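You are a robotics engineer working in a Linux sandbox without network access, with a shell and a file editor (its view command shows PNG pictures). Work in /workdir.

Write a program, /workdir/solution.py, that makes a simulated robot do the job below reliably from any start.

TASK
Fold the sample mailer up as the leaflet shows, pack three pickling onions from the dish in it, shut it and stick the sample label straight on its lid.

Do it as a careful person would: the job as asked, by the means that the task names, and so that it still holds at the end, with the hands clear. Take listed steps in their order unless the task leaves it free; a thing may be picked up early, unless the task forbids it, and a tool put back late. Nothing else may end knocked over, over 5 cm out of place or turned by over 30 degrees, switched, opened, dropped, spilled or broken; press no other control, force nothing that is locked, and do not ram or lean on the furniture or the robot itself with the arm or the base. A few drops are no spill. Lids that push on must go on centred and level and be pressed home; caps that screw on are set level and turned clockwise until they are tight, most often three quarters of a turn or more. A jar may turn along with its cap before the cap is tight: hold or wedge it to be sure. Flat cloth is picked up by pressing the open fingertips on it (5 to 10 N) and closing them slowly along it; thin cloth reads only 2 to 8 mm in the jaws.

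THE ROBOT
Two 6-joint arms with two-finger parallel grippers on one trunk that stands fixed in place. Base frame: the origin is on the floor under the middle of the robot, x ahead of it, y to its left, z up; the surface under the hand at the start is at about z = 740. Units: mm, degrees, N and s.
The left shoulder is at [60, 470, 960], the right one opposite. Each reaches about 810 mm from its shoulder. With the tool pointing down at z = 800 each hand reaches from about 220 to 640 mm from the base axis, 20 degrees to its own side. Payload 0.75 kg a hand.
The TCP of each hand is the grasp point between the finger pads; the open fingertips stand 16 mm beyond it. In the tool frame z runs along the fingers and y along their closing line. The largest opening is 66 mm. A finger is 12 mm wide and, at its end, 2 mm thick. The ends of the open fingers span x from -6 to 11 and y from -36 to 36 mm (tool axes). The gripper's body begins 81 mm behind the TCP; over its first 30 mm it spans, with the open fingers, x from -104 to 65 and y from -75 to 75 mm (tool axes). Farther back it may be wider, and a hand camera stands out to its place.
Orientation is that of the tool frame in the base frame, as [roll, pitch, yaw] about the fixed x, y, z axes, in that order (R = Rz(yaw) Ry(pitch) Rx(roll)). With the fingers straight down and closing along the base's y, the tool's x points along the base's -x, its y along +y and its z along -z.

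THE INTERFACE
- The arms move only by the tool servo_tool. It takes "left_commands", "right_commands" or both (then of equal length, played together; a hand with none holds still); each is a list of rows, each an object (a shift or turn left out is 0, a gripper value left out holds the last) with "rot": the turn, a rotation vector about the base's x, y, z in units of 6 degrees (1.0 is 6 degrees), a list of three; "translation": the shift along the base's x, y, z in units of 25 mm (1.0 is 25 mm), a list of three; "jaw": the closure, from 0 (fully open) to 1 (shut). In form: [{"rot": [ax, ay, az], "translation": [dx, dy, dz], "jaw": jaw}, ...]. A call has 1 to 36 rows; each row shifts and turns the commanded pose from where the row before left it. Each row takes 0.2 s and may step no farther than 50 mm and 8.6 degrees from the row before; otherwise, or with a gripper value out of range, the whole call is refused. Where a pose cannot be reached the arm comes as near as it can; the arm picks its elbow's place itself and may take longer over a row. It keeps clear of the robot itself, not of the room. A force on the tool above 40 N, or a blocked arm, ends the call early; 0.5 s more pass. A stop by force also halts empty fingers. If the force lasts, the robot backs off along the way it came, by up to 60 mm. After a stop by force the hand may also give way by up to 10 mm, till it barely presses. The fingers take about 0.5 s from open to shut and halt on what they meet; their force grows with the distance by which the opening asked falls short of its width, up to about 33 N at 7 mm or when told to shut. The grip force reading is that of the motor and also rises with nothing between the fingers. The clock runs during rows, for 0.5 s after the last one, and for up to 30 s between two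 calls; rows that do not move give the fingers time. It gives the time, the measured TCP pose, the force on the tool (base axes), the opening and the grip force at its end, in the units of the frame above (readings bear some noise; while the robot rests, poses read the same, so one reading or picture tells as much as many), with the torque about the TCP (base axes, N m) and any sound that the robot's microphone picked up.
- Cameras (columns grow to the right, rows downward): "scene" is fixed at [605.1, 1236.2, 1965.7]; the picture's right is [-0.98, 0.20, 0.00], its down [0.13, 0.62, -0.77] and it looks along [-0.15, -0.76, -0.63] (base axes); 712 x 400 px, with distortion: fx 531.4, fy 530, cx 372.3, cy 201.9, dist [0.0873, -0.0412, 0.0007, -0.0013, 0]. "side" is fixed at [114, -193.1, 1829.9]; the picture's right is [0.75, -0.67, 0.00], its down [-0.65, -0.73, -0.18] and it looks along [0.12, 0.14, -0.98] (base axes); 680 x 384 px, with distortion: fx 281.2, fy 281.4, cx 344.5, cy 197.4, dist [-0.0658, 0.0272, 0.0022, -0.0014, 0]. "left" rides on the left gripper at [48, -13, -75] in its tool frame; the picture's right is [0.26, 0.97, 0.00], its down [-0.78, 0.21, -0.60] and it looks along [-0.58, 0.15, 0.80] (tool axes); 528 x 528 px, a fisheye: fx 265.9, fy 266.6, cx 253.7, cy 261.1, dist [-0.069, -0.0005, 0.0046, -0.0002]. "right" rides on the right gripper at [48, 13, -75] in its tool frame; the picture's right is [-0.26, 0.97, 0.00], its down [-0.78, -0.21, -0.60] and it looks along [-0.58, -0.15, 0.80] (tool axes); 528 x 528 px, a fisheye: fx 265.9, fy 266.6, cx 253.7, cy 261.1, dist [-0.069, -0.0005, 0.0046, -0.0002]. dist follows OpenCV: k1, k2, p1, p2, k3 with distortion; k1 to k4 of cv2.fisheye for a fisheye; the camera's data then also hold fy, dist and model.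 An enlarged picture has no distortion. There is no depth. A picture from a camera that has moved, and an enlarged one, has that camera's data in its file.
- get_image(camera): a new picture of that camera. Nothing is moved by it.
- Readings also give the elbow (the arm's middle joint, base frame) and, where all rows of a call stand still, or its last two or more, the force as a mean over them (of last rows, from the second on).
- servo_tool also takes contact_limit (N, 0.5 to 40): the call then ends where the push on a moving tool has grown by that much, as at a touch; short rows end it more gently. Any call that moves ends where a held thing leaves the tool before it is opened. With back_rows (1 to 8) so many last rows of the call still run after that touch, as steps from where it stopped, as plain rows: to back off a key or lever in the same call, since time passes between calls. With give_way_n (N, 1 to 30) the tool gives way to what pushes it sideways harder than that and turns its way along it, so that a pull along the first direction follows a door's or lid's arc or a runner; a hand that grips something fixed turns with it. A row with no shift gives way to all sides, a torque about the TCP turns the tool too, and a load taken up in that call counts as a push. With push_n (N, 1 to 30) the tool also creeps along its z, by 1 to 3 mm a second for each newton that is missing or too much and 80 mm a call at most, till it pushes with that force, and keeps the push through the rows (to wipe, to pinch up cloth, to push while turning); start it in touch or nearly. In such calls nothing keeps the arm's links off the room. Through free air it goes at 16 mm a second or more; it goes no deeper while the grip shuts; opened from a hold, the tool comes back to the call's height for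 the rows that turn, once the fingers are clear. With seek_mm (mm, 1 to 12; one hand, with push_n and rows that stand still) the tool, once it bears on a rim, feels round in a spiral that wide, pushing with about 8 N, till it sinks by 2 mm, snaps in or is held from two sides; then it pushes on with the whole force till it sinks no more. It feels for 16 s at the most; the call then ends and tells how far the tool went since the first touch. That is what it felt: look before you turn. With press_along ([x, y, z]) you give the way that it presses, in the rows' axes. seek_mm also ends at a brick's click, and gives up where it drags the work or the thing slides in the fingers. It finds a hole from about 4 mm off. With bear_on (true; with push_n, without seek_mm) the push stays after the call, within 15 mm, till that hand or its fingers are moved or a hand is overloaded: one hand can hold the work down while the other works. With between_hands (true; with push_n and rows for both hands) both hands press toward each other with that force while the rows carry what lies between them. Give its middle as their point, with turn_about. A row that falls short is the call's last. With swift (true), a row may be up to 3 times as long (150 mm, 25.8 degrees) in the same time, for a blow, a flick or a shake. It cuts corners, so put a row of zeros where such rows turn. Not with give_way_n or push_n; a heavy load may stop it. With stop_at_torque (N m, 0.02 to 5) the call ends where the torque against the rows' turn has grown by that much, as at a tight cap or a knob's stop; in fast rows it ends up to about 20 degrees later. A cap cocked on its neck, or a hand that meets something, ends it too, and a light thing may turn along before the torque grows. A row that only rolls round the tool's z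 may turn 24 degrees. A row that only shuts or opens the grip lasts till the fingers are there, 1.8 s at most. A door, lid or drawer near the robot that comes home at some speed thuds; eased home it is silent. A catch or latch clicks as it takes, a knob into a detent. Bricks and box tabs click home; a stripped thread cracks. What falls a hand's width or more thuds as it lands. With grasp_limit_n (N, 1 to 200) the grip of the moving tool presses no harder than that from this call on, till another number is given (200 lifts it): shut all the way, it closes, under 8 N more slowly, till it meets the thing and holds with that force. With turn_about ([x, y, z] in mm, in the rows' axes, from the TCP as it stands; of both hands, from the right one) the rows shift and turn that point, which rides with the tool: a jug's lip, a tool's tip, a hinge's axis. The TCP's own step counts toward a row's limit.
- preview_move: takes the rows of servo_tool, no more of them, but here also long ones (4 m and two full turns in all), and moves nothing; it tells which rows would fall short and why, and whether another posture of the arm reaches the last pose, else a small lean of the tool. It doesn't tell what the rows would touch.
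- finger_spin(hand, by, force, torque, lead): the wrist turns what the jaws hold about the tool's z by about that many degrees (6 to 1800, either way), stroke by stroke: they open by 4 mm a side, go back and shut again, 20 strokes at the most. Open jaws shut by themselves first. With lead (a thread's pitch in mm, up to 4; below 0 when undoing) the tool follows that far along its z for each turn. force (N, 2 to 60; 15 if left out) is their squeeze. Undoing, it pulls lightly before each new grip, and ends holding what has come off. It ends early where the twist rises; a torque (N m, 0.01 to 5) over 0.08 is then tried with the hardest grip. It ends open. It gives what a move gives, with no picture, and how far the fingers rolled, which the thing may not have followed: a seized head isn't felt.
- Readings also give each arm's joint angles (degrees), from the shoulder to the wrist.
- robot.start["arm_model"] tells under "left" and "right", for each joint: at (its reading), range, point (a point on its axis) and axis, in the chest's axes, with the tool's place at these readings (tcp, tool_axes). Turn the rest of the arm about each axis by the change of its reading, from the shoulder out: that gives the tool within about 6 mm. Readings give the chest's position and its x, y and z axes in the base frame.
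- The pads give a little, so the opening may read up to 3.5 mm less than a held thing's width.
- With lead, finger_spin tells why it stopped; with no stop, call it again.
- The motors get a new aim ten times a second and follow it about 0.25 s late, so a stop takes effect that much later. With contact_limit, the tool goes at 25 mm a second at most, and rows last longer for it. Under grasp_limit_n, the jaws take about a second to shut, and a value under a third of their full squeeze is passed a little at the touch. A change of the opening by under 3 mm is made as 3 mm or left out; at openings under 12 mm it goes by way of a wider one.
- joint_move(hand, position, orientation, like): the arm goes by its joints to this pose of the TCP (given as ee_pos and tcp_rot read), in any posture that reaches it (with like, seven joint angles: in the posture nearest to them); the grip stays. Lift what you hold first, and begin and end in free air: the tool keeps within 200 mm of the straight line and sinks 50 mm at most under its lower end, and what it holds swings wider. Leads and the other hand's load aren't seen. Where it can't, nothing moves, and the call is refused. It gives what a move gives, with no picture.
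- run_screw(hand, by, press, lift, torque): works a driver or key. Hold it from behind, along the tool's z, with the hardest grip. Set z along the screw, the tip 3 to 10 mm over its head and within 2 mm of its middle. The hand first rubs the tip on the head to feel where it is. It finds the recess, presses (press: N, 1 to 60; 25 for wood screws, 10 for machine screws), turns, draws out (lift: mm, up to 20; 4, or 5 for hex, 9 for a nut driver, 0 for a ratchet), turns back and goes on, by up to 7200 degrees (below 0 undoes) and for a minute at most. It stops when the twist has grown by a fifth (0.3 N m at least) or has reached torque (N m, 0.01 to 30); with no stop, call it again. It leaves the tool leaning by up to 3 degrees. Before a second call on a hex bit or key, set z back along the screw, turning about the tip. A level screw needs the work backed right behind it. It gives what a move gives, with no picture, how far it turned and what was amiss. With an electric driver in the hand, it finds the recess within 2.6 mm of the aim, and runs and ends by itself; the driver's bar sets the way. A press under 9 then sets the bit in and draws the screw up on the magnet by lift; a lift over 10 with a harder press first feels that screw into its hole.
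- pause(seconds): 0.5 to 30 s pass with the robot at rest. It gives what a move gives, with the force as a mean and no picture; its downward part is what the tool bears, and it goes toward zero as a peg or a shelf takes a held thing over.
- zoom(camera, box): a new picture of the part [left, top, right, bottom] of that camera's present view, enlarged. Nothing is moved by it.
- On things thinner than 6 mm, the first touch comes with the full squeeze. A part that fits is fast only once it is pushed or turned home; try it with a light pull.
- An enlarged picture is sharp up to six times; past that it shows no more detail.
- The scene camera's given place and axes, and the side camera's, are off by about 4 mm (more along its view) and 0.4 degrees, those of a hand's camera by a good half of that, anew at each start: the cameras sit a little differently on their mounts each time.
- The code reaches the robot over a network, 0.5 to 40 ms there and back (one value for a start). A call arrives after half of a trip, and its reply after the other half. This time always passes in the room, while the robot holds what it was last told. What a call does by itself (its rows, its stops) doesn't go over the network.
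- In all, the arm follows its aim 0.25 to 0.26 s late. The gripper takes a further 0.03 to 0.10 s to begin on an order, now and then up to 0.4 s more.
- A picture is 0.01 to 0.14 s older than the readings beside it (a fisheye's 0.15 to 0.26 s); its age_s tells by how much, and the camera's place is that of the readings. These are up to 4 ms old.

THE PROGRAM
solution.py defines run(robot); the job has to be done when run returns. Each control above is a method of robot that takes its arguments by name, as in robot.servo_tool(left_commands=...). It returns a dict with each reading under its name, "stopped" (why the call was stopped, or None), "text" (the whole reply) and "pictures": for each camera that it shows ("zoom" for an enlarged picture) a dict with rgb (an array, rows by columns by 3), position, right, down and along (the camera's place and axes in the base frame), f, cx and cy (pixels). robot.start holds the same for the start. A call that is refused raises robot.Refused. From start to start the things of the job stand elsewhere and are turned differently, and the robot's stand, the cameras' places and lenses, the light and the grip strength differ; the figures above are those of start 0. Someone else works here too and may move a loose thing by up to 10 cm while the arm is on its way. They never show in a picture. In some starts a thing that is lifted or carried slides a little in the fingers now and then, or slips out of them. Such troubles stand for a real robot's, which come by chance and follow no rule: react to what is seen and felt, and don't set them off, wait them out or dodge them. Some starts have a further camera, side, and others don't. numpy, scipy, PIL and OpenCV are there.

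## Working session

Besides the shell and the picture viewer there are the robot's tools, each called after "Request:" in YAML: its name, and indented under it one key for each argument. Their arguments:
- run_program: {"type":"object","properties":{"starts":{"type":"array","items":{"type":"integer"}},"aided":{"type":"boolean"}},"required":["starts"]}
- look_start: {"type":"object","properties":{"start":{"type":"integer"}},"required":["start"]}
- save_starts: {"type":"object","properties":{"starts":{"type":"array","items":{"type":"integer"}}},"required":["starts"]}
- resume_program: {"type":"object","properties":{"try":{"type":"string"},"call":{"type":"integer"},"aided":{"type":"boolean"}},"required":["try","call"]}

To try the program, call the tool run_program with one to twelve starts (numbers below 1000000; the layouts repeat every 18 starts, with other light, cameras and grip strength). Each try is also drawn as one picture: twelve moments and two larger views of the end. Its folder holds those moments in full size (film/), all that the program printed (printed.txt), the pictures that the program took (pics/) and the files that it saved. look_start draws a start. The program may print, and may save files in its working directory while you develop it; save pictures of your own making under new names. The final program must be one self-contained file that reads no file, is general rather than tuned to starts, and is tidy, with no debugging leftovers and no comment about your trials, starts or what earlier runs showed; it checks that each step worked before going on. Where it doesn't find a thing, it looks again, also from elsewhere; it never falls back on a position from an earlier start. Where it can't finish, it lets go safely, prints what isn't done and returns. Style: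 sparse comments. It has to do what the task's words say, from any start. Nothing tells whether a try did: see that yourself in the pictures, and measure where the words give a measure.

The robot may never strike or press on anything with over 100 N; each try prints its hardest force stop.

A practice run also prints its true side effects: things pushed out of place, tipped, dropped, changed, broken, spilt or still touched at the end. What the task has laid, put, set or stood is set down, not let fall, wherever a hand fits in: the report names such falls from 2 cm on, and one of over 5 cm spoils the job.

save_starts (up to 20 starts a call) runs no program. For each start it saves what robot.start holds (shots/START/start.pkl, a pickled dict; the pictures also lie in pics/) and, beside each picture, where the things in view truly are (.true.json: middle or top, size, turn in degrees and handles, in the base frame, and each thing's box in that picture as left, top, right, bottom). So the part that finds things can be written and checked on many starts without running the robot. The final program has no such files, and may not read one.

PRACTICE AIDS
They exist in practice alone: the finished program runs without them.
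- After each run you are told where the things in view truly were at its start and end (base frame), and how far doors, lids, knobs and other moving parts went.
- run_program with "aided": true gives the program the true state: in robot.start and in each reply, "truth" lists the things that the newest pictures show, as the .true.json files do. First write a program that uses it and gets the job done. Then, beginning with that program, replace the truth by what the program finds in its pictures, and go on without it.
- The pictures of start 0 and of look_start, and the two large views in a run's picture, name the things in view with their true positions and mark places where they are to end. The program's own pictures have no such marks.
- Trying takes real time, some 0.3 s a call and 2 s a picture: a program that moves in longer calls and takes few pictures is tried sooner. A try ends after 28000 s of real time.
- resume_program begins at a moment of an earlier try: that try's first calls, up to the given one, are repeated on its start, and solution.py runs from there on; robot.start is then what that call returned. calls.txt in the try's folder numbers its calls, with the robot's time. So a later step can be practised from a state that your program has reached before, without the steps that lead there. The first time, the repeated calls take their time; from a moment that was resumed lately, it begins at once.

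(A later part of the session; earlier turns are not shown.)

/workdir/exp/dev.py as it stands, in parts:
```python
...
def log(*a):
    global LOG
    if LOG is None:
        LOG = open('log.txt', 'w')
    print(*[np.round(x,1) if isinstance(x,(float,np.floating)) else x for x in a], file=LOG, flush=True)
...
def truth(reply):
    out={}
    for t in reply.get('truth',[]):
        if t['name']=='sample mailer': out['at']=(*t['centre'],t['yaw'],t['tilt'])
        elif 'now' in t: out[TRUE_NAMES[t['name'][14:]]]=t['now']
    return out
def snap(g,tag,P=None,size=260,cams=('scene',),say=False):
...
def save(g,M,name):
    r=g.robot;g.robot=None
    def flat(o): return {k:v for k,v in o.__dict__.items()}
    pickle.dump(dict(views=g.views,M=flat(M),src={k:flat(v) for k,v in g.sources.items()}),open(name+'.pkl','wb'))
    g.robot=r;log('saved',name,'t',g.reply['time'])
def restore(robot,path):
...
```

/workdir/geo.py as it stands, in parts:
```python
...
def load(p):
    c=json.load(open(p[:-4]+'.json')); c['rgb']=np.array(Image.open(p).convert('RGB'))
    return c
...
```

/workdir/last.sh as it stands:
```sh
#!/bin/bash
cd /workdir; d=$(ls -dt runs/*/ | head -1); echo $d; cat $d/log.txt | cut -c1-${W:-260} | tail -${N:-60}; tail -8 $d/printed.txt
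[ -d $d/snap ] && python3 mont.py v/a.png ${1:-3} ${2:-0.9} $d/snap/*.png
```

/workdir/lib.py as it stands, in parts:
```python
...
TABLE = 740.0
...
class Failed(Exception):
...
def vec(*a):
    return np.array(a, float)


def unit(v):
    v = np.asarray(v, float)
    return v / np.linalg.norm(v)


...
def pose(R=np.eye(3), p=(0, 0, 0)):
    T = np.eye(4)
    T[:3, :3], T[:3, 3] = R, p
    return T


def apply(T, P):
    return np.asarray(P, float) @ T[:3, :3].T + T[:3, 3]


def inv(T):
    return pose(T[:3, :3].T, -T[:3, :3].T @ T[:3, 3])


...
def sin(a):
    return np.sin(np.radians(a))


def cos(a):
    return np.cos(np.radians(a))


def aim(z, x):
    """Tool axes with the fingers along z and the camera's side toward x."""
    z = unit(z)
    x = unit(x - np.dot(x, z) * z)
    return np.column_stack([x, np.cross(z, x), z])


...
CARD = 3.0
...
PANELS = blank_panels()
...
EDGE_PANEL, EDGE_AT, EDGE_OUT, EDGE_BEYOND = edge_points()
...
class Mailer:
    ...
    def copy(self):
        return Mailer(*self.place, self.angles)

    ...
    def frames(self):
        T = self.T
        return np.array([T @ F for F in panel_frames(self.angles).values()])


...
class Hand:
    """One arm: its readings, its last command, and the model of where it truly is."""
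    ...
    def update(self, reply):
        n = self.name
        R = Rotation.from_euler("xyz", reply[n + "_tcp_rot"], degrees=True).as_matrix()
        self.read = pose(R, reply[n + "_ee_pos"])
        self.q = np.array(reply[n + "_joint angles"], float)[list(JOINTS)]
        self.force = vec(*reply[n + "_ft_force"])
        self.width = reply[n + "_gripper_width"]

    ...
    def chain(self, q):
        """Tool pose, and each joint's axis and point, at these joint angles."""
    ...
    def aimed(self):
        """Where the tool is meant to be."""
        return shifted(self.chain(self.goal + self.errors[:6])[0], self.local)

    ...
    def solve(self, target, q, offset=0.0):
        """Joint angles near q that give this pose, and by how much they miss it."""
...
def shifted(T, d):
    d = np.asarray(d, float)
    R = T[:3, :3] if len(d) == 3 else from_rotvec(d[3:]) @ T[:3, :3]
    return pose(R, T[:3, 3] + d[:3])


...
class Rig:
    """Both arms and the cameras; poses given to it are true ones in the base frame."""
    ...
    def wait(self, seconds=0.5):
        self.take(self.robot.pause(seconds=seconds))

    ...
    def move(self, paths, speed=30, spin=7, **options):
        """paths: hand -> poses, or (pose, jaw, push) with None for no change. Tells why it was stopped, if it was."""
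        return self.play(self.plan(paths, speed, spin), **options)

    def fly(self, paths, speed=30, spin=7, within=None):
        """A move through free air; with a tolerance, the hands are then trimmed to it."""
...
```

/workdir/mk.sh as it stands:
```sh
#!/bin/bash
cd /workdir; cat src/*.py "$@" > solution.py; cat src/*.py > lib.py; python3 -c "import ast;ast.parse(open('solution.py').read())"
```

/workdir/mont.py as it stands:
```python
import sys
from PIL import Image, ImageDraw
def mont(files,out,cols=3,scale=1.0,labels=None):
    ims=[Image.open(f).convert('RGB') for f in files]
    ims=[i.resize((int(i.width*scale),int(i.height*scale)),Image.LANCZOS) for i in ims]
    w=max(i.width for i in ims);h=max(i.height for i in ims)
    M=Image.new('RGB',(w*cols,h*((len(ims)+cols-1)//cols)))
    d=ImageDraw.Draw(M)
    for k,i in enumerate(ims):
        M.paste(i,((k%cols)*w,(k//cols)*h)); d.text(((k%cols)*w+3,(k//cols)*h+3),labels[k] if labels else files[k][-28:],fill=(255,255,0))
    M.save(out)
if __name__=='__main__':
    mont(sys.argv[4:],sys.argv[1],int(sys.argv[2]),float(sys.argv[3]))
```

```bash
cd /workdir; cat src/f_rig.py exp/dev.py exp/e7.py dbg.py
```

```text
class Rig:
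    """Both arms and the cameras; poses given to it are true ones in the base frame."""

    def __init__(self, robot):
        self.robot = robot
        self.left, self.right = Hand("left", robot.start), Hand("right", robot.start)
        self.hands = (self.left, self.right)
        self.sources = {name: FixedCamera() for name in robot.start["pictures"]}
        self.sources.update(left=self.left, right=self.right)
        self.reply = robot.start

    def take(self, reply):
        self.reply = reply
        for hand in self.hands:
            hand.update(reply)
        return reply

    def wait(self, seconds=0.5):
        self.take(self.robot.pause(seconds=seconds))

    def shot(self, camera, box=None):
        if box is None:
            picture = self.robot.get_image(camera=camera)["pictures"][camera]
        else:
            picture = self.robot.zoom(camera=camera, box=[int(b) for b in box])["pictures"]["zoom"]
        source = self.sources[camera]
        return Shot(picture, source, (0.8, 0.2) if source in self.hands else (0.3, 0.02))

    def plan(self, paths, speed, spin):
        """Joint angles, jaw values and pushes, row by row, for paths played in step."""
        rows = {hand: [] for hand in paths}
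        q = {h: h.goal + h.errors[:6] for h in paths}
        here = {h: (h.aimed, h.jaw, h.push) for h in paths}
        for k in range(max(len(path) for path in paths.values())):
            goal = {}
            for hand, path in paths.items():
                step = path[min(k, len(path) - 1)]
                step = step if isinstance(step, tuple) else (step,)
                goal[hand] = [old if new is None else new for new, old in zip(step + (None, None), here[hand])]
            count = 1
            for hand in paths:
                d = difference(goal[hand][0], here[hand][0])
                count = max(count, np.linalg.norm(d[:3]) / speed, np.linalg.norm(d[3:]) / spin,
                            np.linalg.norm(goal[hand][2] - here[hand][2]) / 4)
            count = int(np.ceil(count - 1e-3))
            for hand in paths:
                (A, _, a), (B, jaw, b) = here[hand], goal[hand]
                for t in np.arange(1, count + 1) / count:
                    target = shifted(between(A, B, t), -hand.local)
                    q[hand], miss = hand.solve(target, q[hand], hand.errors[:6])
                    if miss > 1.5:
                        raise OutOfReach(f"the {hand.name} hand can't reach {np.round(target[:3, 3])} ({np.round(q[hand])})")
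                    rows[hand].append((q[hand] - hand.errors[:6], jaw, a + (b - a) * t))
            here = goal
        return rows

    def play(self, rows, **options):
        for first in range(0, len(next(iter(rows.values()))), 36):
            commands = {}
            for hand, path in rows.items():
                commands[hand.name + "_commands"] = steps = []
                for q, hand.jaw, hand.push in path[first:first + 36]:
                    bend = hand.deflection(q, hand.push)
                    hand.lean = np.clip(hand.lean + (q + bend - hand.goal - hand.bend) / 0.15, -1, 1)
                    hand.goal, hand.bend = q, bend
                    d = difference(hand.chain(q + bend + hand.lag_terms(q) @ hand.lag)[0], hand.command)
                    d /= max(1, np.linalg.norm(d[:3]) / 49, np.linalg.norm(d[3:]) / 8.5)
                    hand.command = shifted(hand.command, d)
                    steps.append({"translation": (d[:3] / 25).tolist(), "rot": (d[3:] / 6).tolist(),
                                  "jaw": float(hand.jaw)})
            reply = self.take(self.robot.servo_tool(**commands, **options))
            if reply["stopped"]:
                log("STOP", reply["stopped"])
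                for hand in rows:
                    hand.command, hand.goal, hand.push = hand.read.copy(), hand.q.copy(), np.zeros(3)
                    hand.lag_spread[:6, :6] += np.diag([5, 5, 8, 1, 1, 1]) ** 2
                return reply["stopped"]
        return None

    def move(self, paths, speed=30, spin=7, **options):
        """paths: hand -> poses, or (pose, jaw, push) with None for no change. Tells why it was stopped, if it was."""
        return self.play(self.plan(paths, speed, spin), **options)

    def fly(self, paths, speed=30, spin=7, within=None):
        """A move through free air; with a tolerance, the hands are then trimmed to it."""
        rows = self.plan(paths, speed, spin)
        stopped = self.play({hand: path + path[-1:] for hand, path in rows.items()})
        for attempt in range(5):
            if stopped:
                raise Failed(f"a hand met something on its way: {stopped}")
            for hand in rows:
                hand.learn_lag(0.2 if attempt == 0 else 1.0)
            rows = {h: [(h.goal, h.jaw, h.push)] * 2 for h in rows
                    if within and attempt < 4 and np.linalg.norm(difference(h.aimed, h.T)[:3]) > within}
            if not rows:
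                return
            for hand in rows:
                off = hand.goal - hand.q
                hand.lean = np.where(np.abs(off) > 0.12, np.sign(off), hand.lean)
            stopped = self.play(rows)

import pickle, os
LOG = None
def log(*a):
    global LOG
    if LOG is None:
        LOG = open('log.txt', 'w')
    print(*[np.round(x,1) if isinstance(x,(float,np.floating)) else x for x in a], file=LOG, flush=True)
np.set_printoptions(precision=1, suppress=True, linewidth=200)
TRUE_NAMES = {'front wall':'front','back wall':'back','lid':'lid','tuck flap':'tuck'}
for _s,_S in (('left','L'),('right','R')):
    for _a,_b in (('outer wall','outer'),('wall top','top'),('inner wall','inner'),('front ear','frontear'),('back ear','backear'),('lid wing','wing')):
        TRUE_NAMES[_s+' '+_a]=_b+_S
def truth(reply):
    out={}
    for t in reply.get('truth',[]):
        if t['name']=='sample mailer': out['at']=(*t['centre'],t['yaw'],t['tilt'])
        elif 'now' in t: out[TRUE_NAMES[t['name'][14:]]]=t['now']
    return out
def snap(g,tag,P=None,size=260,cams=('scene',),say=False):
    from PIL import Image
    out={}
    for cam in cams:
        if cam in ('left','right'):
            r=g.robot.get_image(camera=cam);im=r['pictures'][cam]['rgb']
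        else:
            v=View(g.views[cam]);c=v.project(P);s=size*v.f[0]/np.linalg.norm(P-v.T[:3,3])
            h,w=v.rgb.shape[:2]
            box=[max(0,c[0]-s*.7),max(0,c[1]-s*.5),min(w,c[0]+s*.7),min(h,c[1]+s*.5)]
            r=g.robot.zoom(camera=cam,box=[int(b) for b in box]);im=r['pictures']['zoom']['rgb']
        im=np.ascontiguousarray(im);cv2.putText(im,tag,(5,18),0,.6,(255,255,0),1,cv2.LINE_AA)
        snap.n=getattr(snap,'n',0)+1
        os.makedirs('snap',exist_ok=True);Image.fromarray(im).save(f'snap/{snap.n:03d}_{tag}_{cam}.png')
        out.update(truth(r))
    if say: log('  ',tag,out)
    return out
def calib(robot):
    g=Rig(robot);g.views=robot.start['pictures']
    t=truth(robot.start)['at'];M=Mailer(t[0],t[1],t[3])
    g.fly({h:[pose(aim(-Z,-X),(300,330*h.side,980))] for h in g.hands})
    shots=[g.shot(c) for c in g.sources if c not in('left','right')]
    for P,z,x in (((330,130,900),(0,0,-1),(-1,0,0)),((330,130,860),(0,-.2,-1),(0,1,0)),((330,130,840),(0,-.6,-1),(1,.8,0)),((330,130,860),(0,-.2,-1),(0,1,0)),((300,130,860),(-.3,-.5,-1),(-1,0,0)),((300,130,860),(.4,0,-1),(-1,-1,0))):
        g.fly({h:[pose(aim(vec(1,h.side,1)*z,vec(1,h.side,1)*x),vec(1,h.side,1)*P)] for h in g.hands});log([difference(h.T,h.aimed)[:3] for h in g.hands])
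        shots+=[g.shot(h.name) for h in g.hands]
    first={s:s.spread for s in g.sources.values()}
    for k in range(2):
        for s in first: s.spread=first[s]
        for s in shots: s.place()
        M=fit(M,shots,reaches=(40,30,20,10,5,3) if k==0 else (6,3,3),learn=True)
        log(M.place,M.support,M.cost,g.left.errors,g.right.errors)
    log(np.sqrt(np.diag(g.left.spread)))
    log([h.lag*10 for h in g.hands])
    return g,M
def save(g,M,name):
    r=g.robot;g.robot=None
    def flat(o): return {k:v for k,v in o.__dict__.items()}
    pickle.dump(dict(views=g.views,M=flat(M),src={k:flat(v) for k,v in g.sources.items()}),open(name+'.pkl','wb'))
    g.robot=r;log('saved',name,'t',g.reply['time'])
def restore(robot,path):
    d=pickle.load(open(path,'rb'))
    g=Rig.__new__(Rig);g.robot=robot;g.views=d['views'];g.sources={}
    for k,v in d['src'].items():
        c=Hand if k in('left','right') else FixedCamera
        o=c.__new__(c);o.__dict__.update(v);g.sources[k]=o
    g.left,g.right=g.sources['left'],g.sources['right'];g.hands=(g.left,g.right)
    M=Mailer(0,0,0);M.__dict__.update(d['M'])
    g.wait()
    return g,M
TIP=vec(2,0,17)
def tipat(M,p,z,x,tip=TIP):
    R=aim(vec(*z),vec(*x));return M.T@pose(R,vec(*p)-R@tip)
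def tip(M,h,tip=TIP): return apply(inv(M.T)@h.T,tip)
def mf(M,h): return M.T[:3,:3].T@h.force
def follow(g,M,T0):
    """dev: shift M by the true change of place since T0 (truth 'at')"""
    a=truth(g.reply).get('at')
    if a is None: return T0
    M.place=M.place+vec(a[0]-T0[0],a[1]-T0[1],a[3]-T0[3]);return a

def run(robot):
    g,M=restore(robot,'/workdir/runs/018_start7/s0.pkl')
    L,R=g.hands
    F=lambda *f:M.T[:3,:3]@vec(*f)
    LOW=vec(2,-33.5,16)
    hold=lambda w:tipat(M,(-75,0,w),(0.7,0,-1),(0,-1,0))
    tool=lambda u,w,t=10:tipat(M,(u,0,w),(-sin(t),0,-cos(t)),(0,-1,0),LOW)
    def rep(t):
        a=truth(g.reply);log(t,mf(M,R),[a.get(k) for k in('outerR','topR','innerR')],a.get('at'))
    g.fly({L:[(hold(15),1)],R:[(tool(239,15),0)]},within=1.5);rep('trim');log(L.q)
    g.move({L:[hold(4),(hold(4),None,F(0,0,-4))],R:[tool(239,3),(tool(239,3),None,F(0,0,-2))]},speed=5)
    at=apply(M.T,(130,0,50))
    rep('down')
    g.move({R:[(tool(233,3),None,F(-3.5,0,-1))]*2},speed=3);rep('push')
    g.move({R:[(tool(233,12),None,F(-3.5,0,0))]},speed=2);rep('push')
    g.move({R:[tool(230,24),tool(222,40),tool(205,60),tool(195,66)]},speed=3);rep('push');snap(g,'up',at,260)
    g.move({R:[(tool(195,66),None,F(0,0,0)),tool(250,40,45),tool(245,8,45),tool(200,8,45),tool(180,20,45)]},speed=6);rep('up');snap(g,'up',at,260)
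    arc=lambda a,r=55:tool(98.3+r*cos(a),1.5+r*sin(a),max(-10,min(45,80-a)))
    g.move({R:[arc(b) for b in range(20,91,10)]},speed=6);rep(90)
    g.move({R:[arc(b) for b in range(90,9,-10)]+[tool(260,20,45),(tool(260,25,45),1)]},speed=10);rep('free')
    push=lambda a,r=52:tipat(M,(98.3+r*cos(a)+3*sin(a),0,1.5+r*sin(a)-3*cos(a)),(-sin(np.clip(140-a,10,45)),0,-cos(np.clip(140-a,10,45))),(0,-1,0))
    g.move({R:[push(25)]},speed=10)
    for a,hold in ((100,0),(100,0),(100,0),(100,10),(100,30),(100,90),(135,0),(135,0),(135,30),(135,90)):
        g.move({R:[push(b) for b in range(25,a+1,15)]+[push(a)]},speed=12)
        for k in range(0,hold,30): g.wait(min(30,hold))
        rep((a,hold))
        g.move({R:[push(b) for b in range(a,24,-15)]+[push(25),tipat(M,(230,0,25),(-1,0,-1),(0,-1,0))]},speed=12);rep('  rel')
    g.wait(30);rep('later')
    g.wait(30);rep('later')
import cv2, numpy as np
from PIL import Image
from lib import *
def overlay(shot,m,scale=1):
    im=cv2.resize(shot.rgb,None,fx=scale,fy=scale,interpolation=cv2.INTER_CUBIC)
    panel,local,uv,n,o=visible_edges(shot,m.frames())
    if len(uv):
        d,w=find_edges(shot,uv,n,o,3)
        for p,oo,dd,ww in zip(uv,o,d,w):
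            good=ww>0.2 and abs(dd)<1.5
            cv2.circle(im,tuple(np.rint(((p+.5)*scale-.5)*16).astype(int).tolist()),18,((0,200,0) if oo else (0,100,255)) if good else (255,0,0),-1,cv2.LINE_AA,4)
    return im
def grid(ims,out='v/a.png',cols=4,scale=1.0):
    h=max(i.shape[0] for i in ims);w=max(i.shape[1] for i in ims)
    cols=min(cols,len(ims))
    M=np.zeros((h*((len(ims)+cols-1)//cols),w*cols,3),np.uint8)
    for k,i in enumerate(ims): M[k//cols*h:k//cols*h+i.shape[0],k%cols*w:k%cols*w+i.shape[1]]=i
    Image.fromarray(cv2.resize(M,None,fx=scale,fy=scale,interpolation=cv2.INTER_AREA)).save(out)
```

```bash
cd /workdir; ls v | head -50; ls runs | tail -5; cat shots/7/pics/000_scene.true.json | python3 -c "
import json,sys
d=json.load(sys.stdin)
for t in (d if isinstance(d,list) else d['things']): print({k:v for k,v in t.items() if k!='box'})
"
```

```text
a.png
b.png
020_start7
021_start7
022_start7
023_start7
024_start7
{'name': 'sample mailer', 'centre': [338.0, -23.0, 741.0], 'size': [196.0, 113.0, 3.0], 'yaw': -60.0, 'tilt': 0, 'foot_top_z': [740.0, 743.0]}
{'name': 'pickling onion', 'centre': [272.0, 278.0, 764.0], 'size': [40.0, 42.0, 40.0], 'yaw': -90.0, 'tilt': 0, 'foot_top_z': [744.0, 784.0]}
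{'name': 'sample mailer inside', 'top': [341.0, -21.0, 743.0], 'size': [152.0, 86.0], 'yaw': -60.0}
{'name': 'pickling onion', 'centre': [348.0, 272.0, 765.0], 'size': [48.0, 41.0, 41.0], 'yaw': -90.0, 'tilt': 0, 'foot_top_z': [744.0, 785.0]}
{'name': 'pickling onion', 'centre': [424.0, 277.0, 763.0], 'size': [38.0, 42.0, 38.0], 'yaw': -90.0, 'tilt': 0, 'foot_top_z': [744.0, 782.0]}
{'name': 'sample label', 'centre': [338.0, -425.0, 815.0], 'size': [60.0, 90.0, 0.0], 'yaw': -69.0, 'tilt': 0, 'foot_top_z': [814.0, 816.0]}
{'name': 'sample mailer front wall', 'centre': [261.0, -67.0, 741.0], 'moves': 'turns', 'axis': [-0.5, 0.87, 0.0], 'pivot': [289.0, -51.0, 741.0], 'now': 0.0, 'shut_open': [90.0, 0.0]}
{'name': 'sample mailer right outer wall', 'centre': [403.0, -136.0, 741.0], 'moves': 'turns', 'axis': [-0.87, -0.5, 0.0], 'pivot': [387.0, -108.0, 741.0], 'now': -0.0, 'shut_open': [90.0, 0.0]}
{'name': 'sample mailer right front ear', 'centre': [322.0, -170.0, 741.0], 'handles': [[335.0, -185.0, 741.0]], 'moves': 'turns', 'axis': [-0.87, -0.5, 0.0], 'pivot': [307.0, -150.0, 741.0], 'now': -0.0, 'shut_open': [90.0, 0.0]}
{'name': 'dish', 'centre': [348.0, 277.0, 749.0], 'size': [95.0, 245.0, 18.0], 'yaw': -90.0, 'tilt': 0, 'foot_top_z': [740.0, 758.0]}
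{'name': 'sample mailer right wall top', 'centre': [421.0, -167.0, 741.0], 'moves': 'turns', 'axis': [-0.87, -0.5, 0.0], 'pivot': [419.0, -164.0, 741.0], 'now': 0.0, 'shut_open': [90.0, 0.0]}
{'name': 'sample mailer left back ear', 'centre': [353.0, 125.0, 741.0], 'handles': [[340.0, 140.0, 741.0]], 'moves': 'turns', 'axis': [0.87, 0.5, 0.0], 'pivot': [368.0, 105.0, 741.0], 'now': 0.0, 'shut_open': [90.0, 0.0]}
{'name': 'sample mailer left lid wing', 'centre': [435.0, 162.0, 741.0], 'handles': [[432.0, 188.0, 741.0]], 'moves': 'turns', 'axis': [0.87, 0.5, 0.0], 'pivot': [445.0, 140.0, 741.0], 'now': 0.0, 'shut_open': [90.0, 0.0]}
{'name': 'sample mailer back wall', 'centre': [415.0, 22.0, 741.0], 'moves': 'turns', 'axis': [0.5, -0.87, 0.0], 'pivot': [386.0, 6.0, 741.0], 'now': -0.0, 'shut_open': [90.0, 0.0]}
{'name': 'sample mailer right back ear', 'centre': [473.0, -83.0, 741.0], 'handles': [[480.0, -101.0, 741.0]], 'moves': 'turns', 'axis': [-0.87, -0.5, 0.0], 'pivot': [463.0, -60.0, 741.0], 'now': 0.0, 'shut_open': [90.0, 0.0]}
{'name': 'sample mailer right inner wall', 'centre': [439.0, -198.0, 741.0], 'handles': [[451.0, -219.0, 741.0]], 'moves': 'turns', 'axis': [-0.87, -0.5, 0.0], 'pivot': [423.0, -170.0, 741.0], 'now': 0.0, 'shut_open': [90.0, 0.0]}
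```

View /workdir/start0/pics/000_side.png

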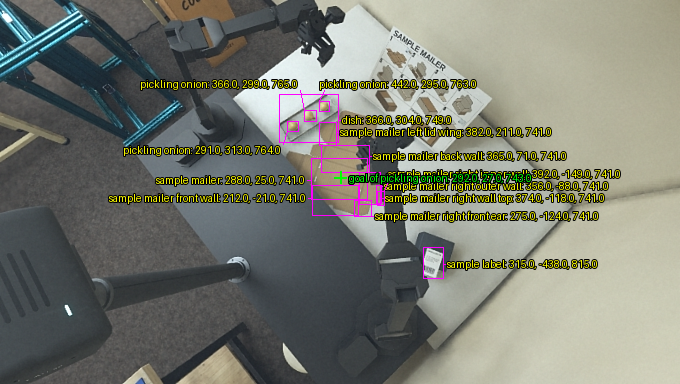

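```bash
cd /workdir
cat > src/g_job.py <<'E'


def lean(degrees, heading=0.0):
    """The way from the fingertips to the wrist: tilted from upright toward u, turned by heading toward v."""
    return vec(sin(degrees) * cos(heading), sin(degrees) * sin(heading), cos(degrees))


class Bench:
    """Moves given in the mailer's frame. side is 1 for the right hand and -1 for the left, which mirrors u."""

    def __init__(self, rig, mailer):
        self.rig, self.mailer = rig, mailer

    def hand(self, side):
        return self.rig.right if side > 0 else self.rig.left

    def along(self, side, v):
        return self.mailer.T[:3, :3] @ (vec(side, 1, 1) * v)

    def tool(self, side, at, back, camera=-Y, finger=None, gap=66.0):
        """Tool pose with the shut fingertips at a point, or the tip of the finger that lies toward `finger`."""
        R = aim(-self.along(side, back), self.along(side, camera))
        tip = vec(2, 0, 16)
        if finger is not None:
            tip[1] = np.sign(R[:, 1] @ self.along(side, finger)) * (gap / 2 + 0.5)
        return pose(R, apply(self.mailer.T, vec(side, 1, 1) * at) - R @ tip)

    def above(self, T, height):
        return shifted(T, (0, 0, max(0.0, TABLE + height - T[2, 3])))

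    def travel(self, goals, height=60, within=1.5):
        """Each hand rises, crosses over at that height and comes down to its (pose, jaw)."""
        self.rig.fly({h: [self.above(h.aimed, height), (self.above(T, height), jaw), T]
                      for h, (T, jaw) in goals.items()}, within=within)

    def touch(self, goals, force):
        """Lowers each hand from just over its pose till it presses on what lies there."""
        rig = self.rig
        rig.move({h: [shifted(T, (0, 0, 6))] * 2 for h, T in goals.items()}, speed=5)
        free = {h: h.T[2, 3] - h.aimed[2, 3] for h in goals}
        for height in np.arange(3.5, -9, -1.5):
            moving = [h for h in goals if h.T[2, 3] - h.aimed[2, 3] - free[h] < 1.0]
            if not moving:
                break
            rig.move({h: [shifted(goals[h], (0, 0, height))] for h in moving})
        else:
            raise Failed("a hand felt no surface under it")
        for h, T in goals.items():
            log("   touch", h.name, h.T[2, 3] - T[2, 3], "lag", h.T[2, 3] - h.aimed[2, 3], free[h], "xy", (h.T - T)[:2, 3])
            h.local[2] += T[2, 3] - h.T[2, 3]
        rig.move({h: [(T, None, -force * Z)] for h, T in goals.items()})

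    def hold(self, side, at, back, camera=-Y, height=60):
        """Presses the card on the table with one hand's shut fingertips."""
        hand, T = self.hand(side), self.tool(side, vec(*at, CARD + 1), back, camera)
        self.travel({hand: (shifted(T, (0, 0, 14)), 1)}, height)
        self.touch({hand: T}, 5)

    def lift_off(self, *sides):
        hands = [self.hand(side) for side in sides]
        self.rig.move({h: [(shifted(h.aimed, (0, 0, 15)), None, np.zeros(3))] for h in hands}, speed=8)

    def drag(self, place, points, back):
        """Slides the card to a place under both hands' fingertips."""
        def tools():
            return {self.hand(s): self.tool(s, vec(*points, CARD + 1), back) for s in (1, -1)}

        self.travel({h: (shifted(T, (0, 0, 14)), 1) for h, T in tools().items()})
        self.touch(tools(), 4)
        first, paths = self.mailer.place, {h: [] for h in self.rig.hands}
        last = tools()
        for t in np.linspace(0.1, 1, 10):
            self.mailer.place = first + (place - first) * t
            for h, T in tools().items():
                paths[h].append((T, None, -4 * Z + 1.5 * unit(T[:3, 3] - last[h][:3, 3] + 1e-6)))
            last = tools()
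        self.rig.move(paths, speed=8, spin=3)
        self.lift_off(1, -1)

    def scoop(self, side, hinge, out, length, angle, camera):
        """Raises a flat flap: one fingertip bears against its edge and carries it up by friction."""
        hand, out = self.hand(side), vec(*out, 0)
        back = out * sin(10) + Z * cos(10)

        def at(r, a, rise=0.0):
            return self.tool(side, vec(*hinge, 0.5 + rise) + r * (out * cos(a) + Z * sin(a)), back, camera, out)

        def push(a):
            return self.along(side, -3.5 * (out + Z * 0.7 * sin(a) / cos(a)))

        self.travel({hand: (at(length + 6, 0, 14), 0)})
        self.touch({hand: at(length + 6, 0)}, 2)
        self.rig.move({hand: [(at(length - 1, 0), None, push(0) - Z)] * 2}, speed=3)
        self.rig.move({hand: [(at(length - 1, a), None, push(a)) for a in np.linspace(0, angle, 9)[1:]]}, speed=2.5)
        self.rig.wait(5)
        self.rig.move({hand: [(at(length + 12, angle - 8), None, np.zeros(3)), at(length + 15, angle / 2)]}, speed=5)
E
cat >> exp/dev.py <<'E'
BODY={'rail':((-25,-77,-112),(25,77,-82)),'cam':((40,-32,-100),(65,32,-75)),'lump':((-104,-27,-150),(-30,27,-105)),'wrist':((-35,-35,-235),(35,35,-112))}
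def _pts(lo,hi):
    g=np.stack(np.meshgrid(*[np.linspace(a,b,max(2,int((b-a)/12)+1)) for a,b in zip(lo,hi)],indexing='ij'),-1).reshape(-1,3)
    return g[np.any((g==lo)|(g==hi),1)]
BPTS=np.vstack([_pts(*b) for b in BODY.values()])
def bdist(T,P):
    q=apply(inv(T),P);best=(1e9,'',0)
    for n,(lo,hi) in BODY.items():
        d=np.maximum(lo-q,q-hi);d=np.linalg.norm(np.maximum(d,0),axis=1)+np.minimum(d.max(1),0)
        if d.min()<best[0]: best=(d.min(),n,d.argmin())
    return best
def clearance(b,limit=12):
    g=b.rig;out=[];M=b.mailer.copy();M.angles.update({k:v for k,v in getattr(b,'seen',{}).items() if k!='at'})
    F=M.frames()[EDGE_PANEL];E=np.einsum('kij,kj->ki',F[:,:3,:3],EDGE_AT)+F[:,:3,3]
    for h in g.hands:
        P=apply(h.T,BPTS);n=h.name[0]
        d=np.maximum(P[:,0]-175,np.maximum(P[:,2]-850,805-P[:,2])).min()
        if d<limit: out.append(f'{n}:platform {d:.0f}')
        if P[:,2].min()-TABLE<limit: out.append(f'{n}:table {P[:,2].min()-TABLE:.0f}')
        d,part,k=bdist(h.T,E)
        if d<limit: out.append(f'{n}:{part}-{list(PANELS)[EDGE_PANEL[k]]} {d:.0f}')
    d=bdist(g.left.T,apply(g.right.T,BPTS))
    if d[0]<40: out.append(f'hands {d[0]:.0f}')
    return ' '.join(out)
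def rep(b,tag,*names,pic=None,cams=('scene',),size=330):
    """dev: log truth; pic -> snapshot"""
    if not hasattr(b,'seen'): b.seen={}
    b.seen.update(truth(b.rig.reply))
    if pic is not None: b.seen.update(snap(b.rig,tag,apply(b.mailer.T,pic),size,cams))
    log(tag,' '.join(f'{n}={b.seen.get(n,np.nan):.0f}' for n in names),'at',[int(a) for a in b.seen.get('at',[])],clearance(b))
def sync(b):
    """dev: place the model by the truth"""
    b.seen.update(truth(b.rig.robot.get_image(camera='scene')))
    a=b.seen['at'];b.mailer.place=vec(a[0],a[1],a[3])+b.bias
    b.mailer.angles.update({k:v for k,v in b.seen.items() if k!='at'})
def load(robot,path,cls):
    g,M=restore(robot,path);b=cls(g,M);b.seen=truth(robot.get_image(camera='scene'))
    d=pickle.load(open(path,'rb'));a=b.seen['at']
    b.bias=d.get('bias',M.place-vec(a[0],a[1],a[3]));b.__dict__.update(d.get('extra',{}))
    return b
def keep(b,name):
    save(b.rig,b.mailer,name);d=pickle.load(open(name+'.pkl','rb'));d['bias']=b.bias
    d['extra']={k:v for k,v in b.__dict__.items() if k not in('rig','mailer','seen','bias')};pickle.dump(d,open(name+'.pkl','wb'))
E
cat > exp/e8.py <<'E'

def run(robot):
    b=load(robot,'/workdir/runs/018_start7/s0.pkl',Bench);g=b.rig;L,R=g.hands
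    log(b.bias)
    b.drag(vec(280,-30,-90),(112,88),lean(25,20));rep(b,'drag',pic=(0,80,0),size=500);sync(b)
    b.hold(-1,(30,180),lean(35));rep(b,'hold')
    b.scoop(1,(87.3,187),(1,0),55.2,58,-Y);rep(b,'scoop','wingR','lid',pic=(50,180,30))
    b.lift_off(-1);sync(b)
    b.hold(-1,(50,0),lean(35));rep(b,'hold')
    keep(b,'s1')
    def T(a,r,u,roll,tilt=58,yaw=0):
        return b.tool(1,vec(u,56.5+r*cos(a)+2*sin(a),1.5+r*sin(a)-2*cos(a)),lean(tilt,yaw),vec(0,-cos(roll),-sin(roll)),vec(0,sin(roll),-cos(roll)))
    b.travel({R:(T(3,130,160,0),0)});rep(b,'before','wingR')
    g.move({R:[T(3,130,110,0)]},speed=6);rep(b,'under','wingR','lid','back',pic=(50,180,30))
    for k in ((12,128,95,10),(25,120,82,25),(45,105,80,45,58,5),(70,95,80,70,58,10),(95,90,80,90,58,12)):
        g.move({R:[T(*k)]},speed=6,spin=4);rep(b,f'a{k[0]}','wingR','backearR','lid','back',pic=(50,100,60) if k[0] in (25,70,95) else None)
E
./mk.sh exp/dev.py exp/e8.py
```

```text
(no output)
```

Request:
resume_program:
  try: "018_start7"
  call: 21
  aided: true

```text
start 7: the program crashed; ended at 28 s after 7 calls; force stops 0; side effects: none; picture: runs/025_start7/film.png
truly, at the start (base frame, mm): sample mailer middle [338.0, -23.0, 741.0], turned -60.0 degrees; pickling onion middle [272.0, 278.0, 764.0], turned -90.0 degrees; sample mailer inside top [341.0, -21.0, 743.0], turned -60.0 degrees; pickling onion middle [348.0, 272.0, 765.0], turned -90.0 degrees; pickling onion middle [424.0, 277.0, 763.0], turned -90.0 degrees; sample label middle [338.0, -425.0, 815.0], turned -69.0 degrees; sample mailer front wall middle [261.0, -67.0, 741.0], turned to 0.0 degrees (shut 90.0, open 0.0); sample mailer right outer wall middle [403.0, -136.0, 741.0], turned to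 -0.0 degrees (shut 90.0, open 0.0); sample mailer right front ear middle [322.0, -170.0, 741.0], turned to -0.0 degrees (shut 90.0, open 0.0); dish middle [348.0, 277.0, 749.0], turned -90.0 degrees; sample mailer right wall top middle [421.0, -167.0, 741.0], turned to 0.0 degrees (shut 90.0, open 0.0); sample mailer left back ear middle [353.0, 125.0, 741.0], turned to 0.0 degrees (shut 90.0, open 0.0); sample mailer left lid wing middle [435.0, 162.0, 741.0], turned to 0.0 degrees (shut 90.0, open 0.0); sample mailer back wall middle [415.0, 22.0, 741.0], turned to -0.0 degrees (shut 90.0, open 0.0); sample mailer right back ear middle [473.0, -83.0, 741.0], turned to 0.0 degrees (shut 90.0, open 0.0); sample mailer right inner wall middle [439.0, -198.0, 741.0], turned to 0.0 degrees (shut 90.0, open 0.0)
truly, at the end (base frame, mm): sample mailer middle [338.0, -23.0, 741.0], turned -60.0 degrees; pickling onion middle [272.0, 278.0, 764.0], turned -90.0 degrees; sample mailer inside top [341.0, -21.0, 743.0], turned -60.0 degrees; pickling onion middle [348.0, 272.0, 765.0], turned -90.0 degrees; pickling onion middle [424.0, 277.0, 763.0], turned -90.0 degrees; sample label middle [338.0, -425.0, 815.0], turned -69.0 degrees; sample mailer right back ear middle [473.0, -83.0, 741.0], turned to 0.0 degrees (shut 90.0, open 0.0); sample mailer left back ear middle [353.0, 125.0, 741.0], turned to 0.0 degrees (shut 90.0, open 0.0); sample mailer left lid wing middle [435.0, 162.0, 741.0], turned to 0.0 degrees (shut 90.0, open 0.0); sample mailer right lid wing middle [546.0, -30.0, 741.0], turned to 0.0 degrees (shut 90.0, open 0.0); sample mailer right outer wall middle [403.0, -136.0, 741.0], turned to -0.0 degrees (shut 90.0, open 0.0); sample mailer left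 outer wall middle [272.0, 91.0, 741.0], turned to -0.0 degrees (shut 90.0, open 0.0); sample mailer right wall top middle [421.0, -167.0, 741.0], turned to 0.0 degrees (shut 90.0, open 0.0); sample mailer left wall top middle [254.0, 122.0, 741.0], turned to 0.0 degrees (shut 90.0, open 0.0); sample mailer back wall middle [415.0, 22.0, 741.0], turned to -0.0 degrees (shut 90.0, open 0.0); sample mailer right inner wall middle [439.0, -198.0, 741.0], turned to 0.0 degrees (shut 90.0, open 0.0)
truly, parts that move: sample mailer front wall turns from 90 (shut) to 0 (open) degrees: 0 at the start, 0 to 0 on the way, 0 at the end; sample mailer right outer wall turns from 90 (shut) to 0 (open) degrees: -0 at the start, -0 to -0 on the way, -0 at the end; sample mailer right front ear turns from 90 (shut) to 0 (open) degrees: -0 at the start, -0 to -0 on the way, -0 at the end; sample mailer right wall top turns from 90 (shut) to 0 (open) degrees: 0 at the start, 0 to 0 on the way, 0 at the end; sample mailer left back ear turns from 90 (shut) to 0 (open) degrees: 0 at the start, 0 to 0 on the way, 0 at the end; sample mailer left lid wing turns from 90 (shut) to 0 (open) degrees: 0 at the start, 0 to 0 on the way, 0 at the end; sample mailer back wall turns from 90 (shut) to 0 (open) degrees: -0 at the start, -0 to -0 on the way, -0 at the end; sample mailer right back ear turns from 90 (shut) to 0 (open) degrees: 0 at the start, 0 to 0 on the way, 0 at the end
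Traceback (most recent call last):
  File "solution.py", line 898, in run
    b.drag(vec(280,-30,-90),(112,88),lean(25,20));rep(b,'drag',pic=(0,80,0),size=500);sync(b)
    ~~~~~~^^^^^^^^^^^^^^^^^^^^^^^^^^^^^^^^^^^^^^^
  File "solution.py", line 745, in drag
    self.touch(tools(), 4)
    ~~~~~~~~~~^^^^^^^^^^^^
  File "solution.py", line 715, in touch
    rig.move({h: [shifted(T, (0, 0, 6))] * 2 for h, T in goals.items()}, speed=5)
    ~~~~~~~~^^^^^^^^^^^^^^^^^^^^^^^^^^^^^^^^^^^^^^^^^^^^^^^^^^^^^^^^^^^^^^^^^^^^^
  File "solution.py", line 658, in move
    return self.play(self.plan(paths, speed, spin), **options)
                     ~~~~~~~~~^^^^^^^^^^^^^^^^^^^^
  File "solution.py", line 628, in plan
    raise OutOfReach(f"the {hand.name} hand can't reach {np.round(target[:3, 3])} ({np.round(q[hand])})")
<run_path>.OutOfReach: the right hand can't reach [481. -80. 764.] ([35. 67. 37. 24. 83. -2.])
```

```bash
cd /workdir; ./last.sh 3 0.6
```

```text
runs/025_start7/
[ 3.7 -0.5 -0.1]
    rig.move({h: [shifted(T, (0, 0, 6))] * 2 for h, T in goals.items()}, speed=5)
    ~~~~~~~~^^^^^^^^^^^^^^^^^^^^^^^^^^^^^^^^^^^^^^^^^^^^^^^^^^^^^^^^^^^^^^^^^^^^^
  File "solution.py", line 658, in move
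    return self.play(self.plan(paths, speed, spin), **options)
                     ~~~~~~~~~^^^^^^^^^^^^^^^^^^^^
  File "solution.py", line 628, in plan
    raise OutOfReach(f"the {hand.name} hand can't reach {np.round(target[:3, 3])} ({np.round(q[hand])})")
<run_path>.OutOfReach: the right hand can't reach [481. -80. 764.] ([35. 67. 37. 24. 83. -2.])
```

View /workdir/v/a.png

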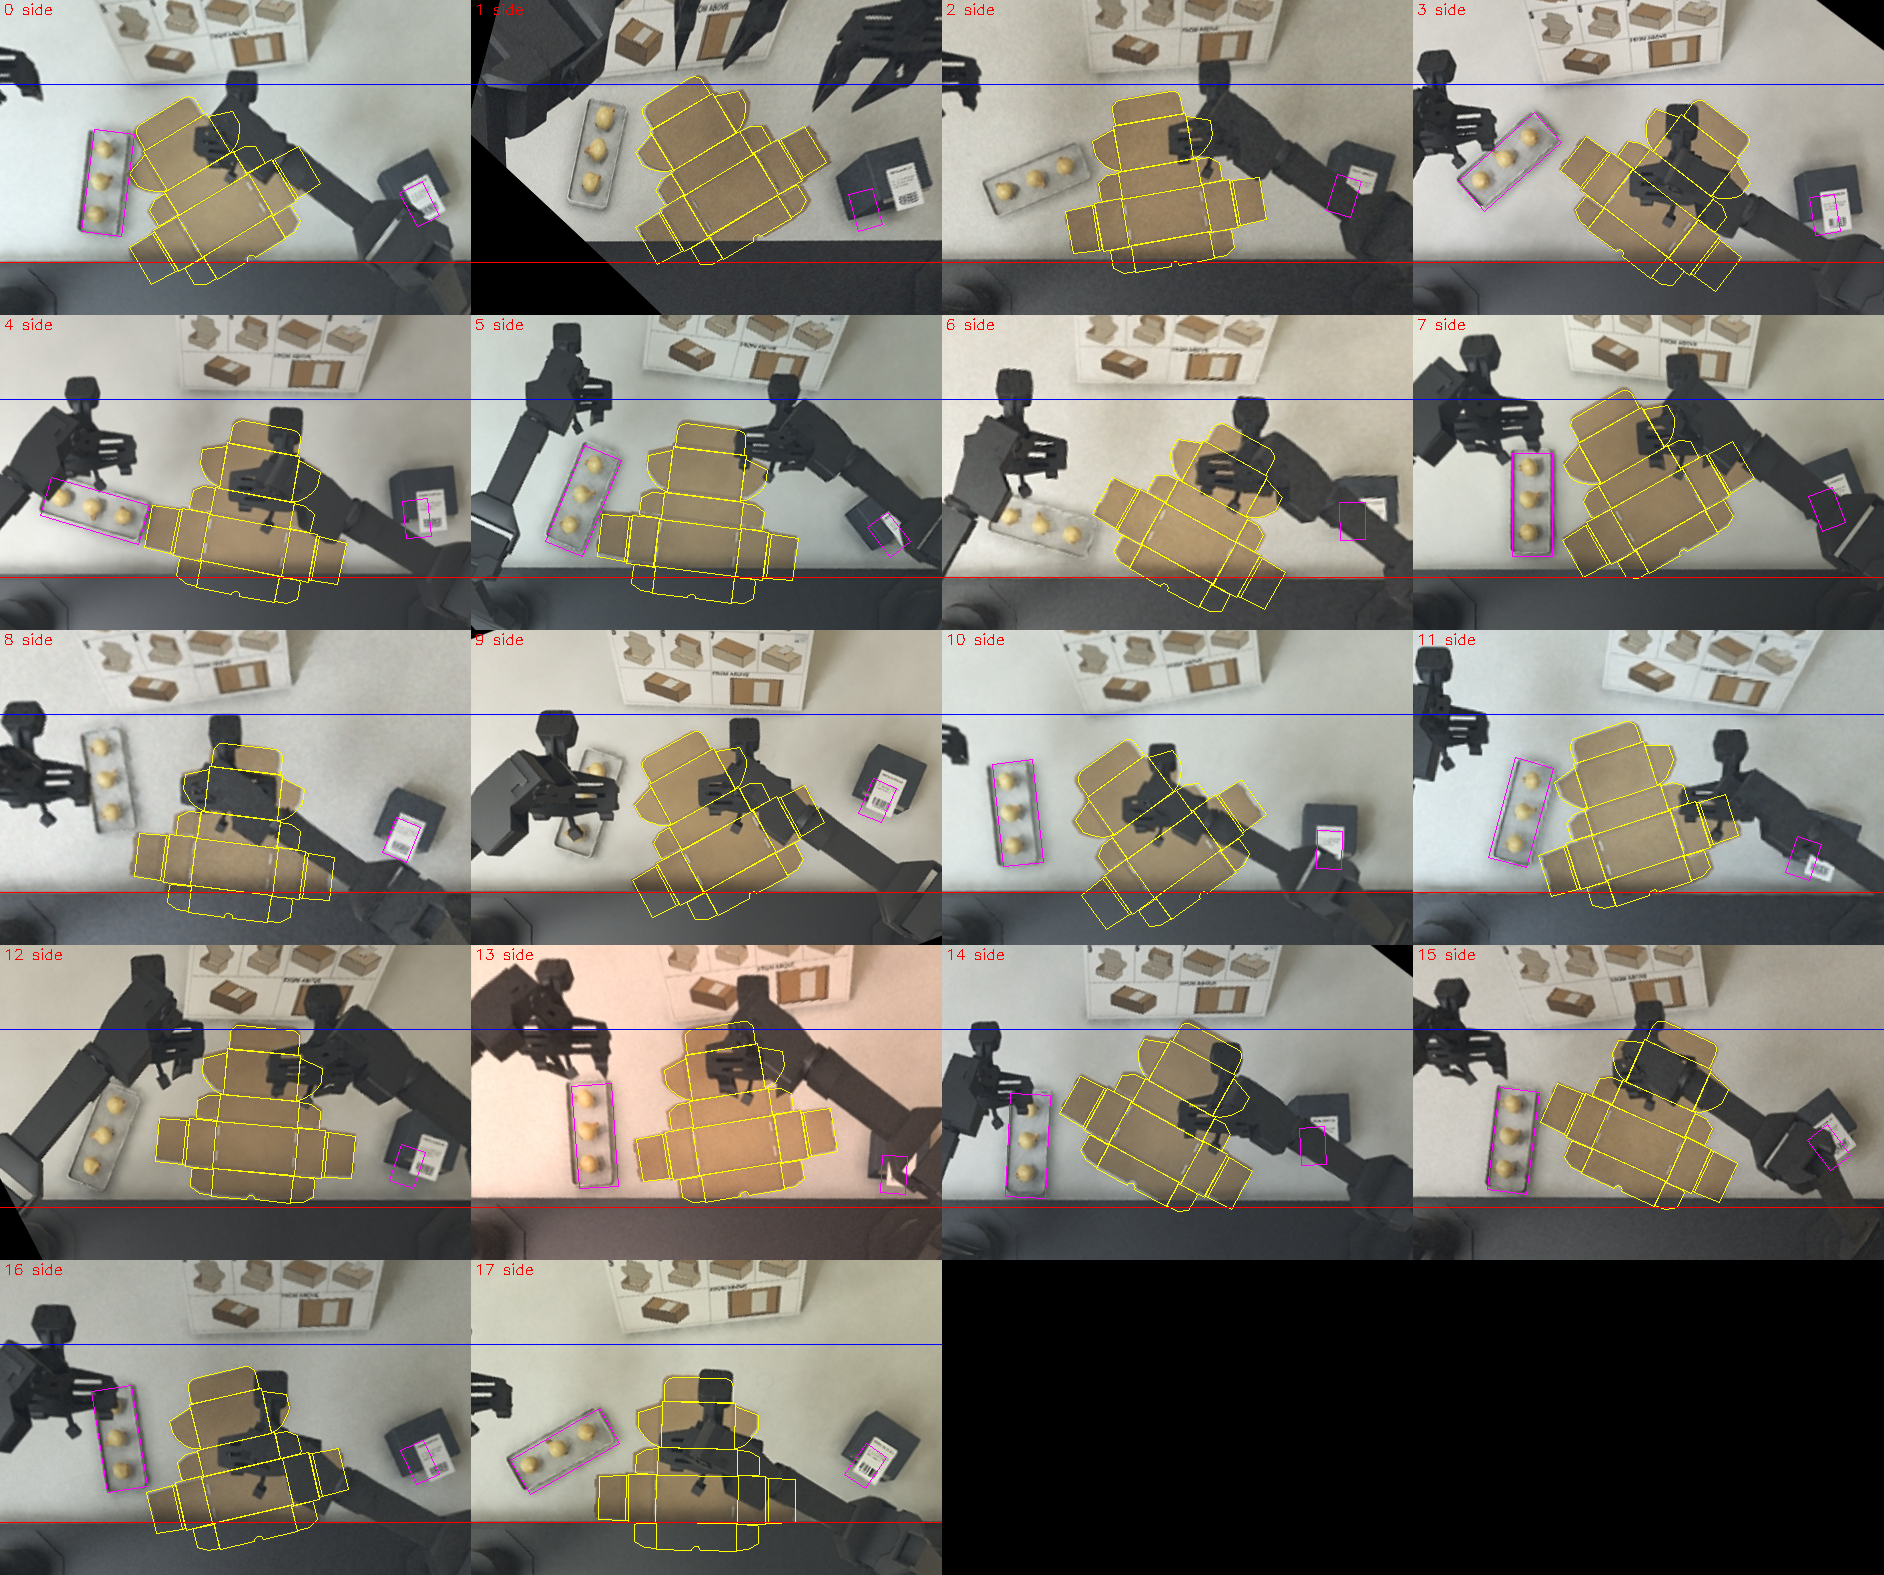

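```bash
cd /workdir; cat > last.sh <<'E'
#!/bin/bash
cd /workdir; d=${D:-$(ls -dt runs/*/ | head -1)}; echo $d; cat $d/log.txt | grep -v "${V:-^zzz}" | cut -c1-${W:-220} | tail -${N:-60}; tail -2 $d/printed.txt
if [ -d $d/snap ]; then python3 mont.py v/a.png ${1:-3} ${2:-0.9} $d/snap/*.png; else python3 -c "from PIL import Image;Image.new('RGB',(8,8)).save('v/a.png')"; fi
E
cat > dry.py <<'E'
"""kinematic dry run of solution.py: catches reach errors and logs clearances"""
import sys,os,traceback,numpy as np
os.makedirs('/tmp/dry',exist_ok=True);sys.path.insert(0,'/workdir');os.chdir('/tmp/dry')
import solution as S
S.LOG=sys.stdout
def play(self,rows,**o):
    for h,p in rows.items():
        Q=np.array([h.goal]+[r[0] for r in p]);d=np.abs(np.diff(Q,axis=0)).max()
        if d>14 or np.abs(Q[:,4]).min()<12: print('   !',h.name,'step',round(d),'q6 min',np.abs(Q[:,4]).min().round())
        h.goal,h.jaw,h.push=p[-1];h.q=h.goal.copy();h.read=h.chain(h.q)[0];h.width=66*(1-h.jaw)
S.Rig.play=play;S.Rig.wait=lambda *a:None;S.Hand.learn_lag=lambda *a:None
S.Bench.touch=lambda self,goals,force:self.rig.move({h:[T] for h,T in goals.items()})
S.snap=lambda *a,**k:{};S.truth=lambda r:{};S.sync=lambda b:None;S.keep=lambda *a:None
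def load(robot,path,cls):
    g,M=S.restore(robot,path);g.reply={};b=cls(g,M);b.seen={};b.bias=0
    import pickle;b.__dict__.update(pickle.load(open(path,'rb')).get('extra',{}));return b
S.load=load;S.DRY=True
try: S.run(None)
except Exception as e:
    tb=traceback.extract_tb(sys.exc_info()[2]);print('FAIL',repr(e));[print('  ',f.lineno,f.line[:110]) for f in tb[1:3]+tb[-1:]]
E
cat > t.py <<'E'
from lib import *
import pickle
s=pickle.load(open('shots/7/start.pkl','rb'));h=Hand('right',s);print(h.range.T,h.points.round())
for wz in (820,860,900,940,980,1040):
    best=[]
    for r in range(150,640,5):
        W=vec(60+r*.7071,-470+r*.7071,wz);q,m=h.solve(pose(aim(-Z,-X),W-200*Z),h.q)
        if m<1: best.append(r)
    print(wz,best[0],best[-1])
E
python3 t.py
```

```text
[[-175. -104.    2. -175. -105. -175.]
 [ 175.   70.  178.  175.  126.  175.]] [[  60. -470.  912.]
 [  60. -470.  960.]
 [ 167. -324. 1207.]
 [ 285. -163. 1224.]
 [ 344.  -83. 1232.]
 [ 343.  -85. 1127.]]
820 150 520
860 150 550
900 150 570
940 150 585
980 150 595
1040 150 595
```

```bash
cd /workdir
python3 - <<'E'
import re
p='src/g_job.py';s=open(p).read()
s=s.replace('''    def drag(self, place, points, back):''','''    def drag(self, place, points):''')
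s=s.replace('''            return {self.hand(s): self.tool(s, vec(*points, CARD + 1), back) for s in (1, -1)}
''','''            R = self.mailer.T[:3, :3].T
            return {self.hand(s): self.tool(s, vec(*points, CARD + 1), R @ lean(25, -90 * s) * (s, 1, 1),
                                            R @ -X * (s, 1, 1)) for s in (1, -1)}
''')
open(p,'w').write(s)
E
sed -i 's/(112,88),lean(25,20))/(112,88))/' exp/e8.py; ./mk.sh exp/dev.py exp/e8.py; python3 dry.py
```

```text
0
   ! right step 16 q6 min 33.0
   ! left step 19 q6 min 27.0
drag  at [] 
hold  at [] 
scoop wingR=nan lid=nan at [] 
hold  at [] 
before wingR=nan at [] 
under wingR=nan lid=nan back=nan at [] 
a12 wingR=nan backearR=nan lid=nan back=nan at [] 
a25 wingR=nan backearR=nan lid=nan back=nan at [] 
a45 wingR=nan backearR=nan lid=nan back=nan at [] 
a70 wingR=nan backearR=nan lid=nan back=nan at [] 
a95 wingR=nan backearR=nan lid=nan back=nan at [] 
```

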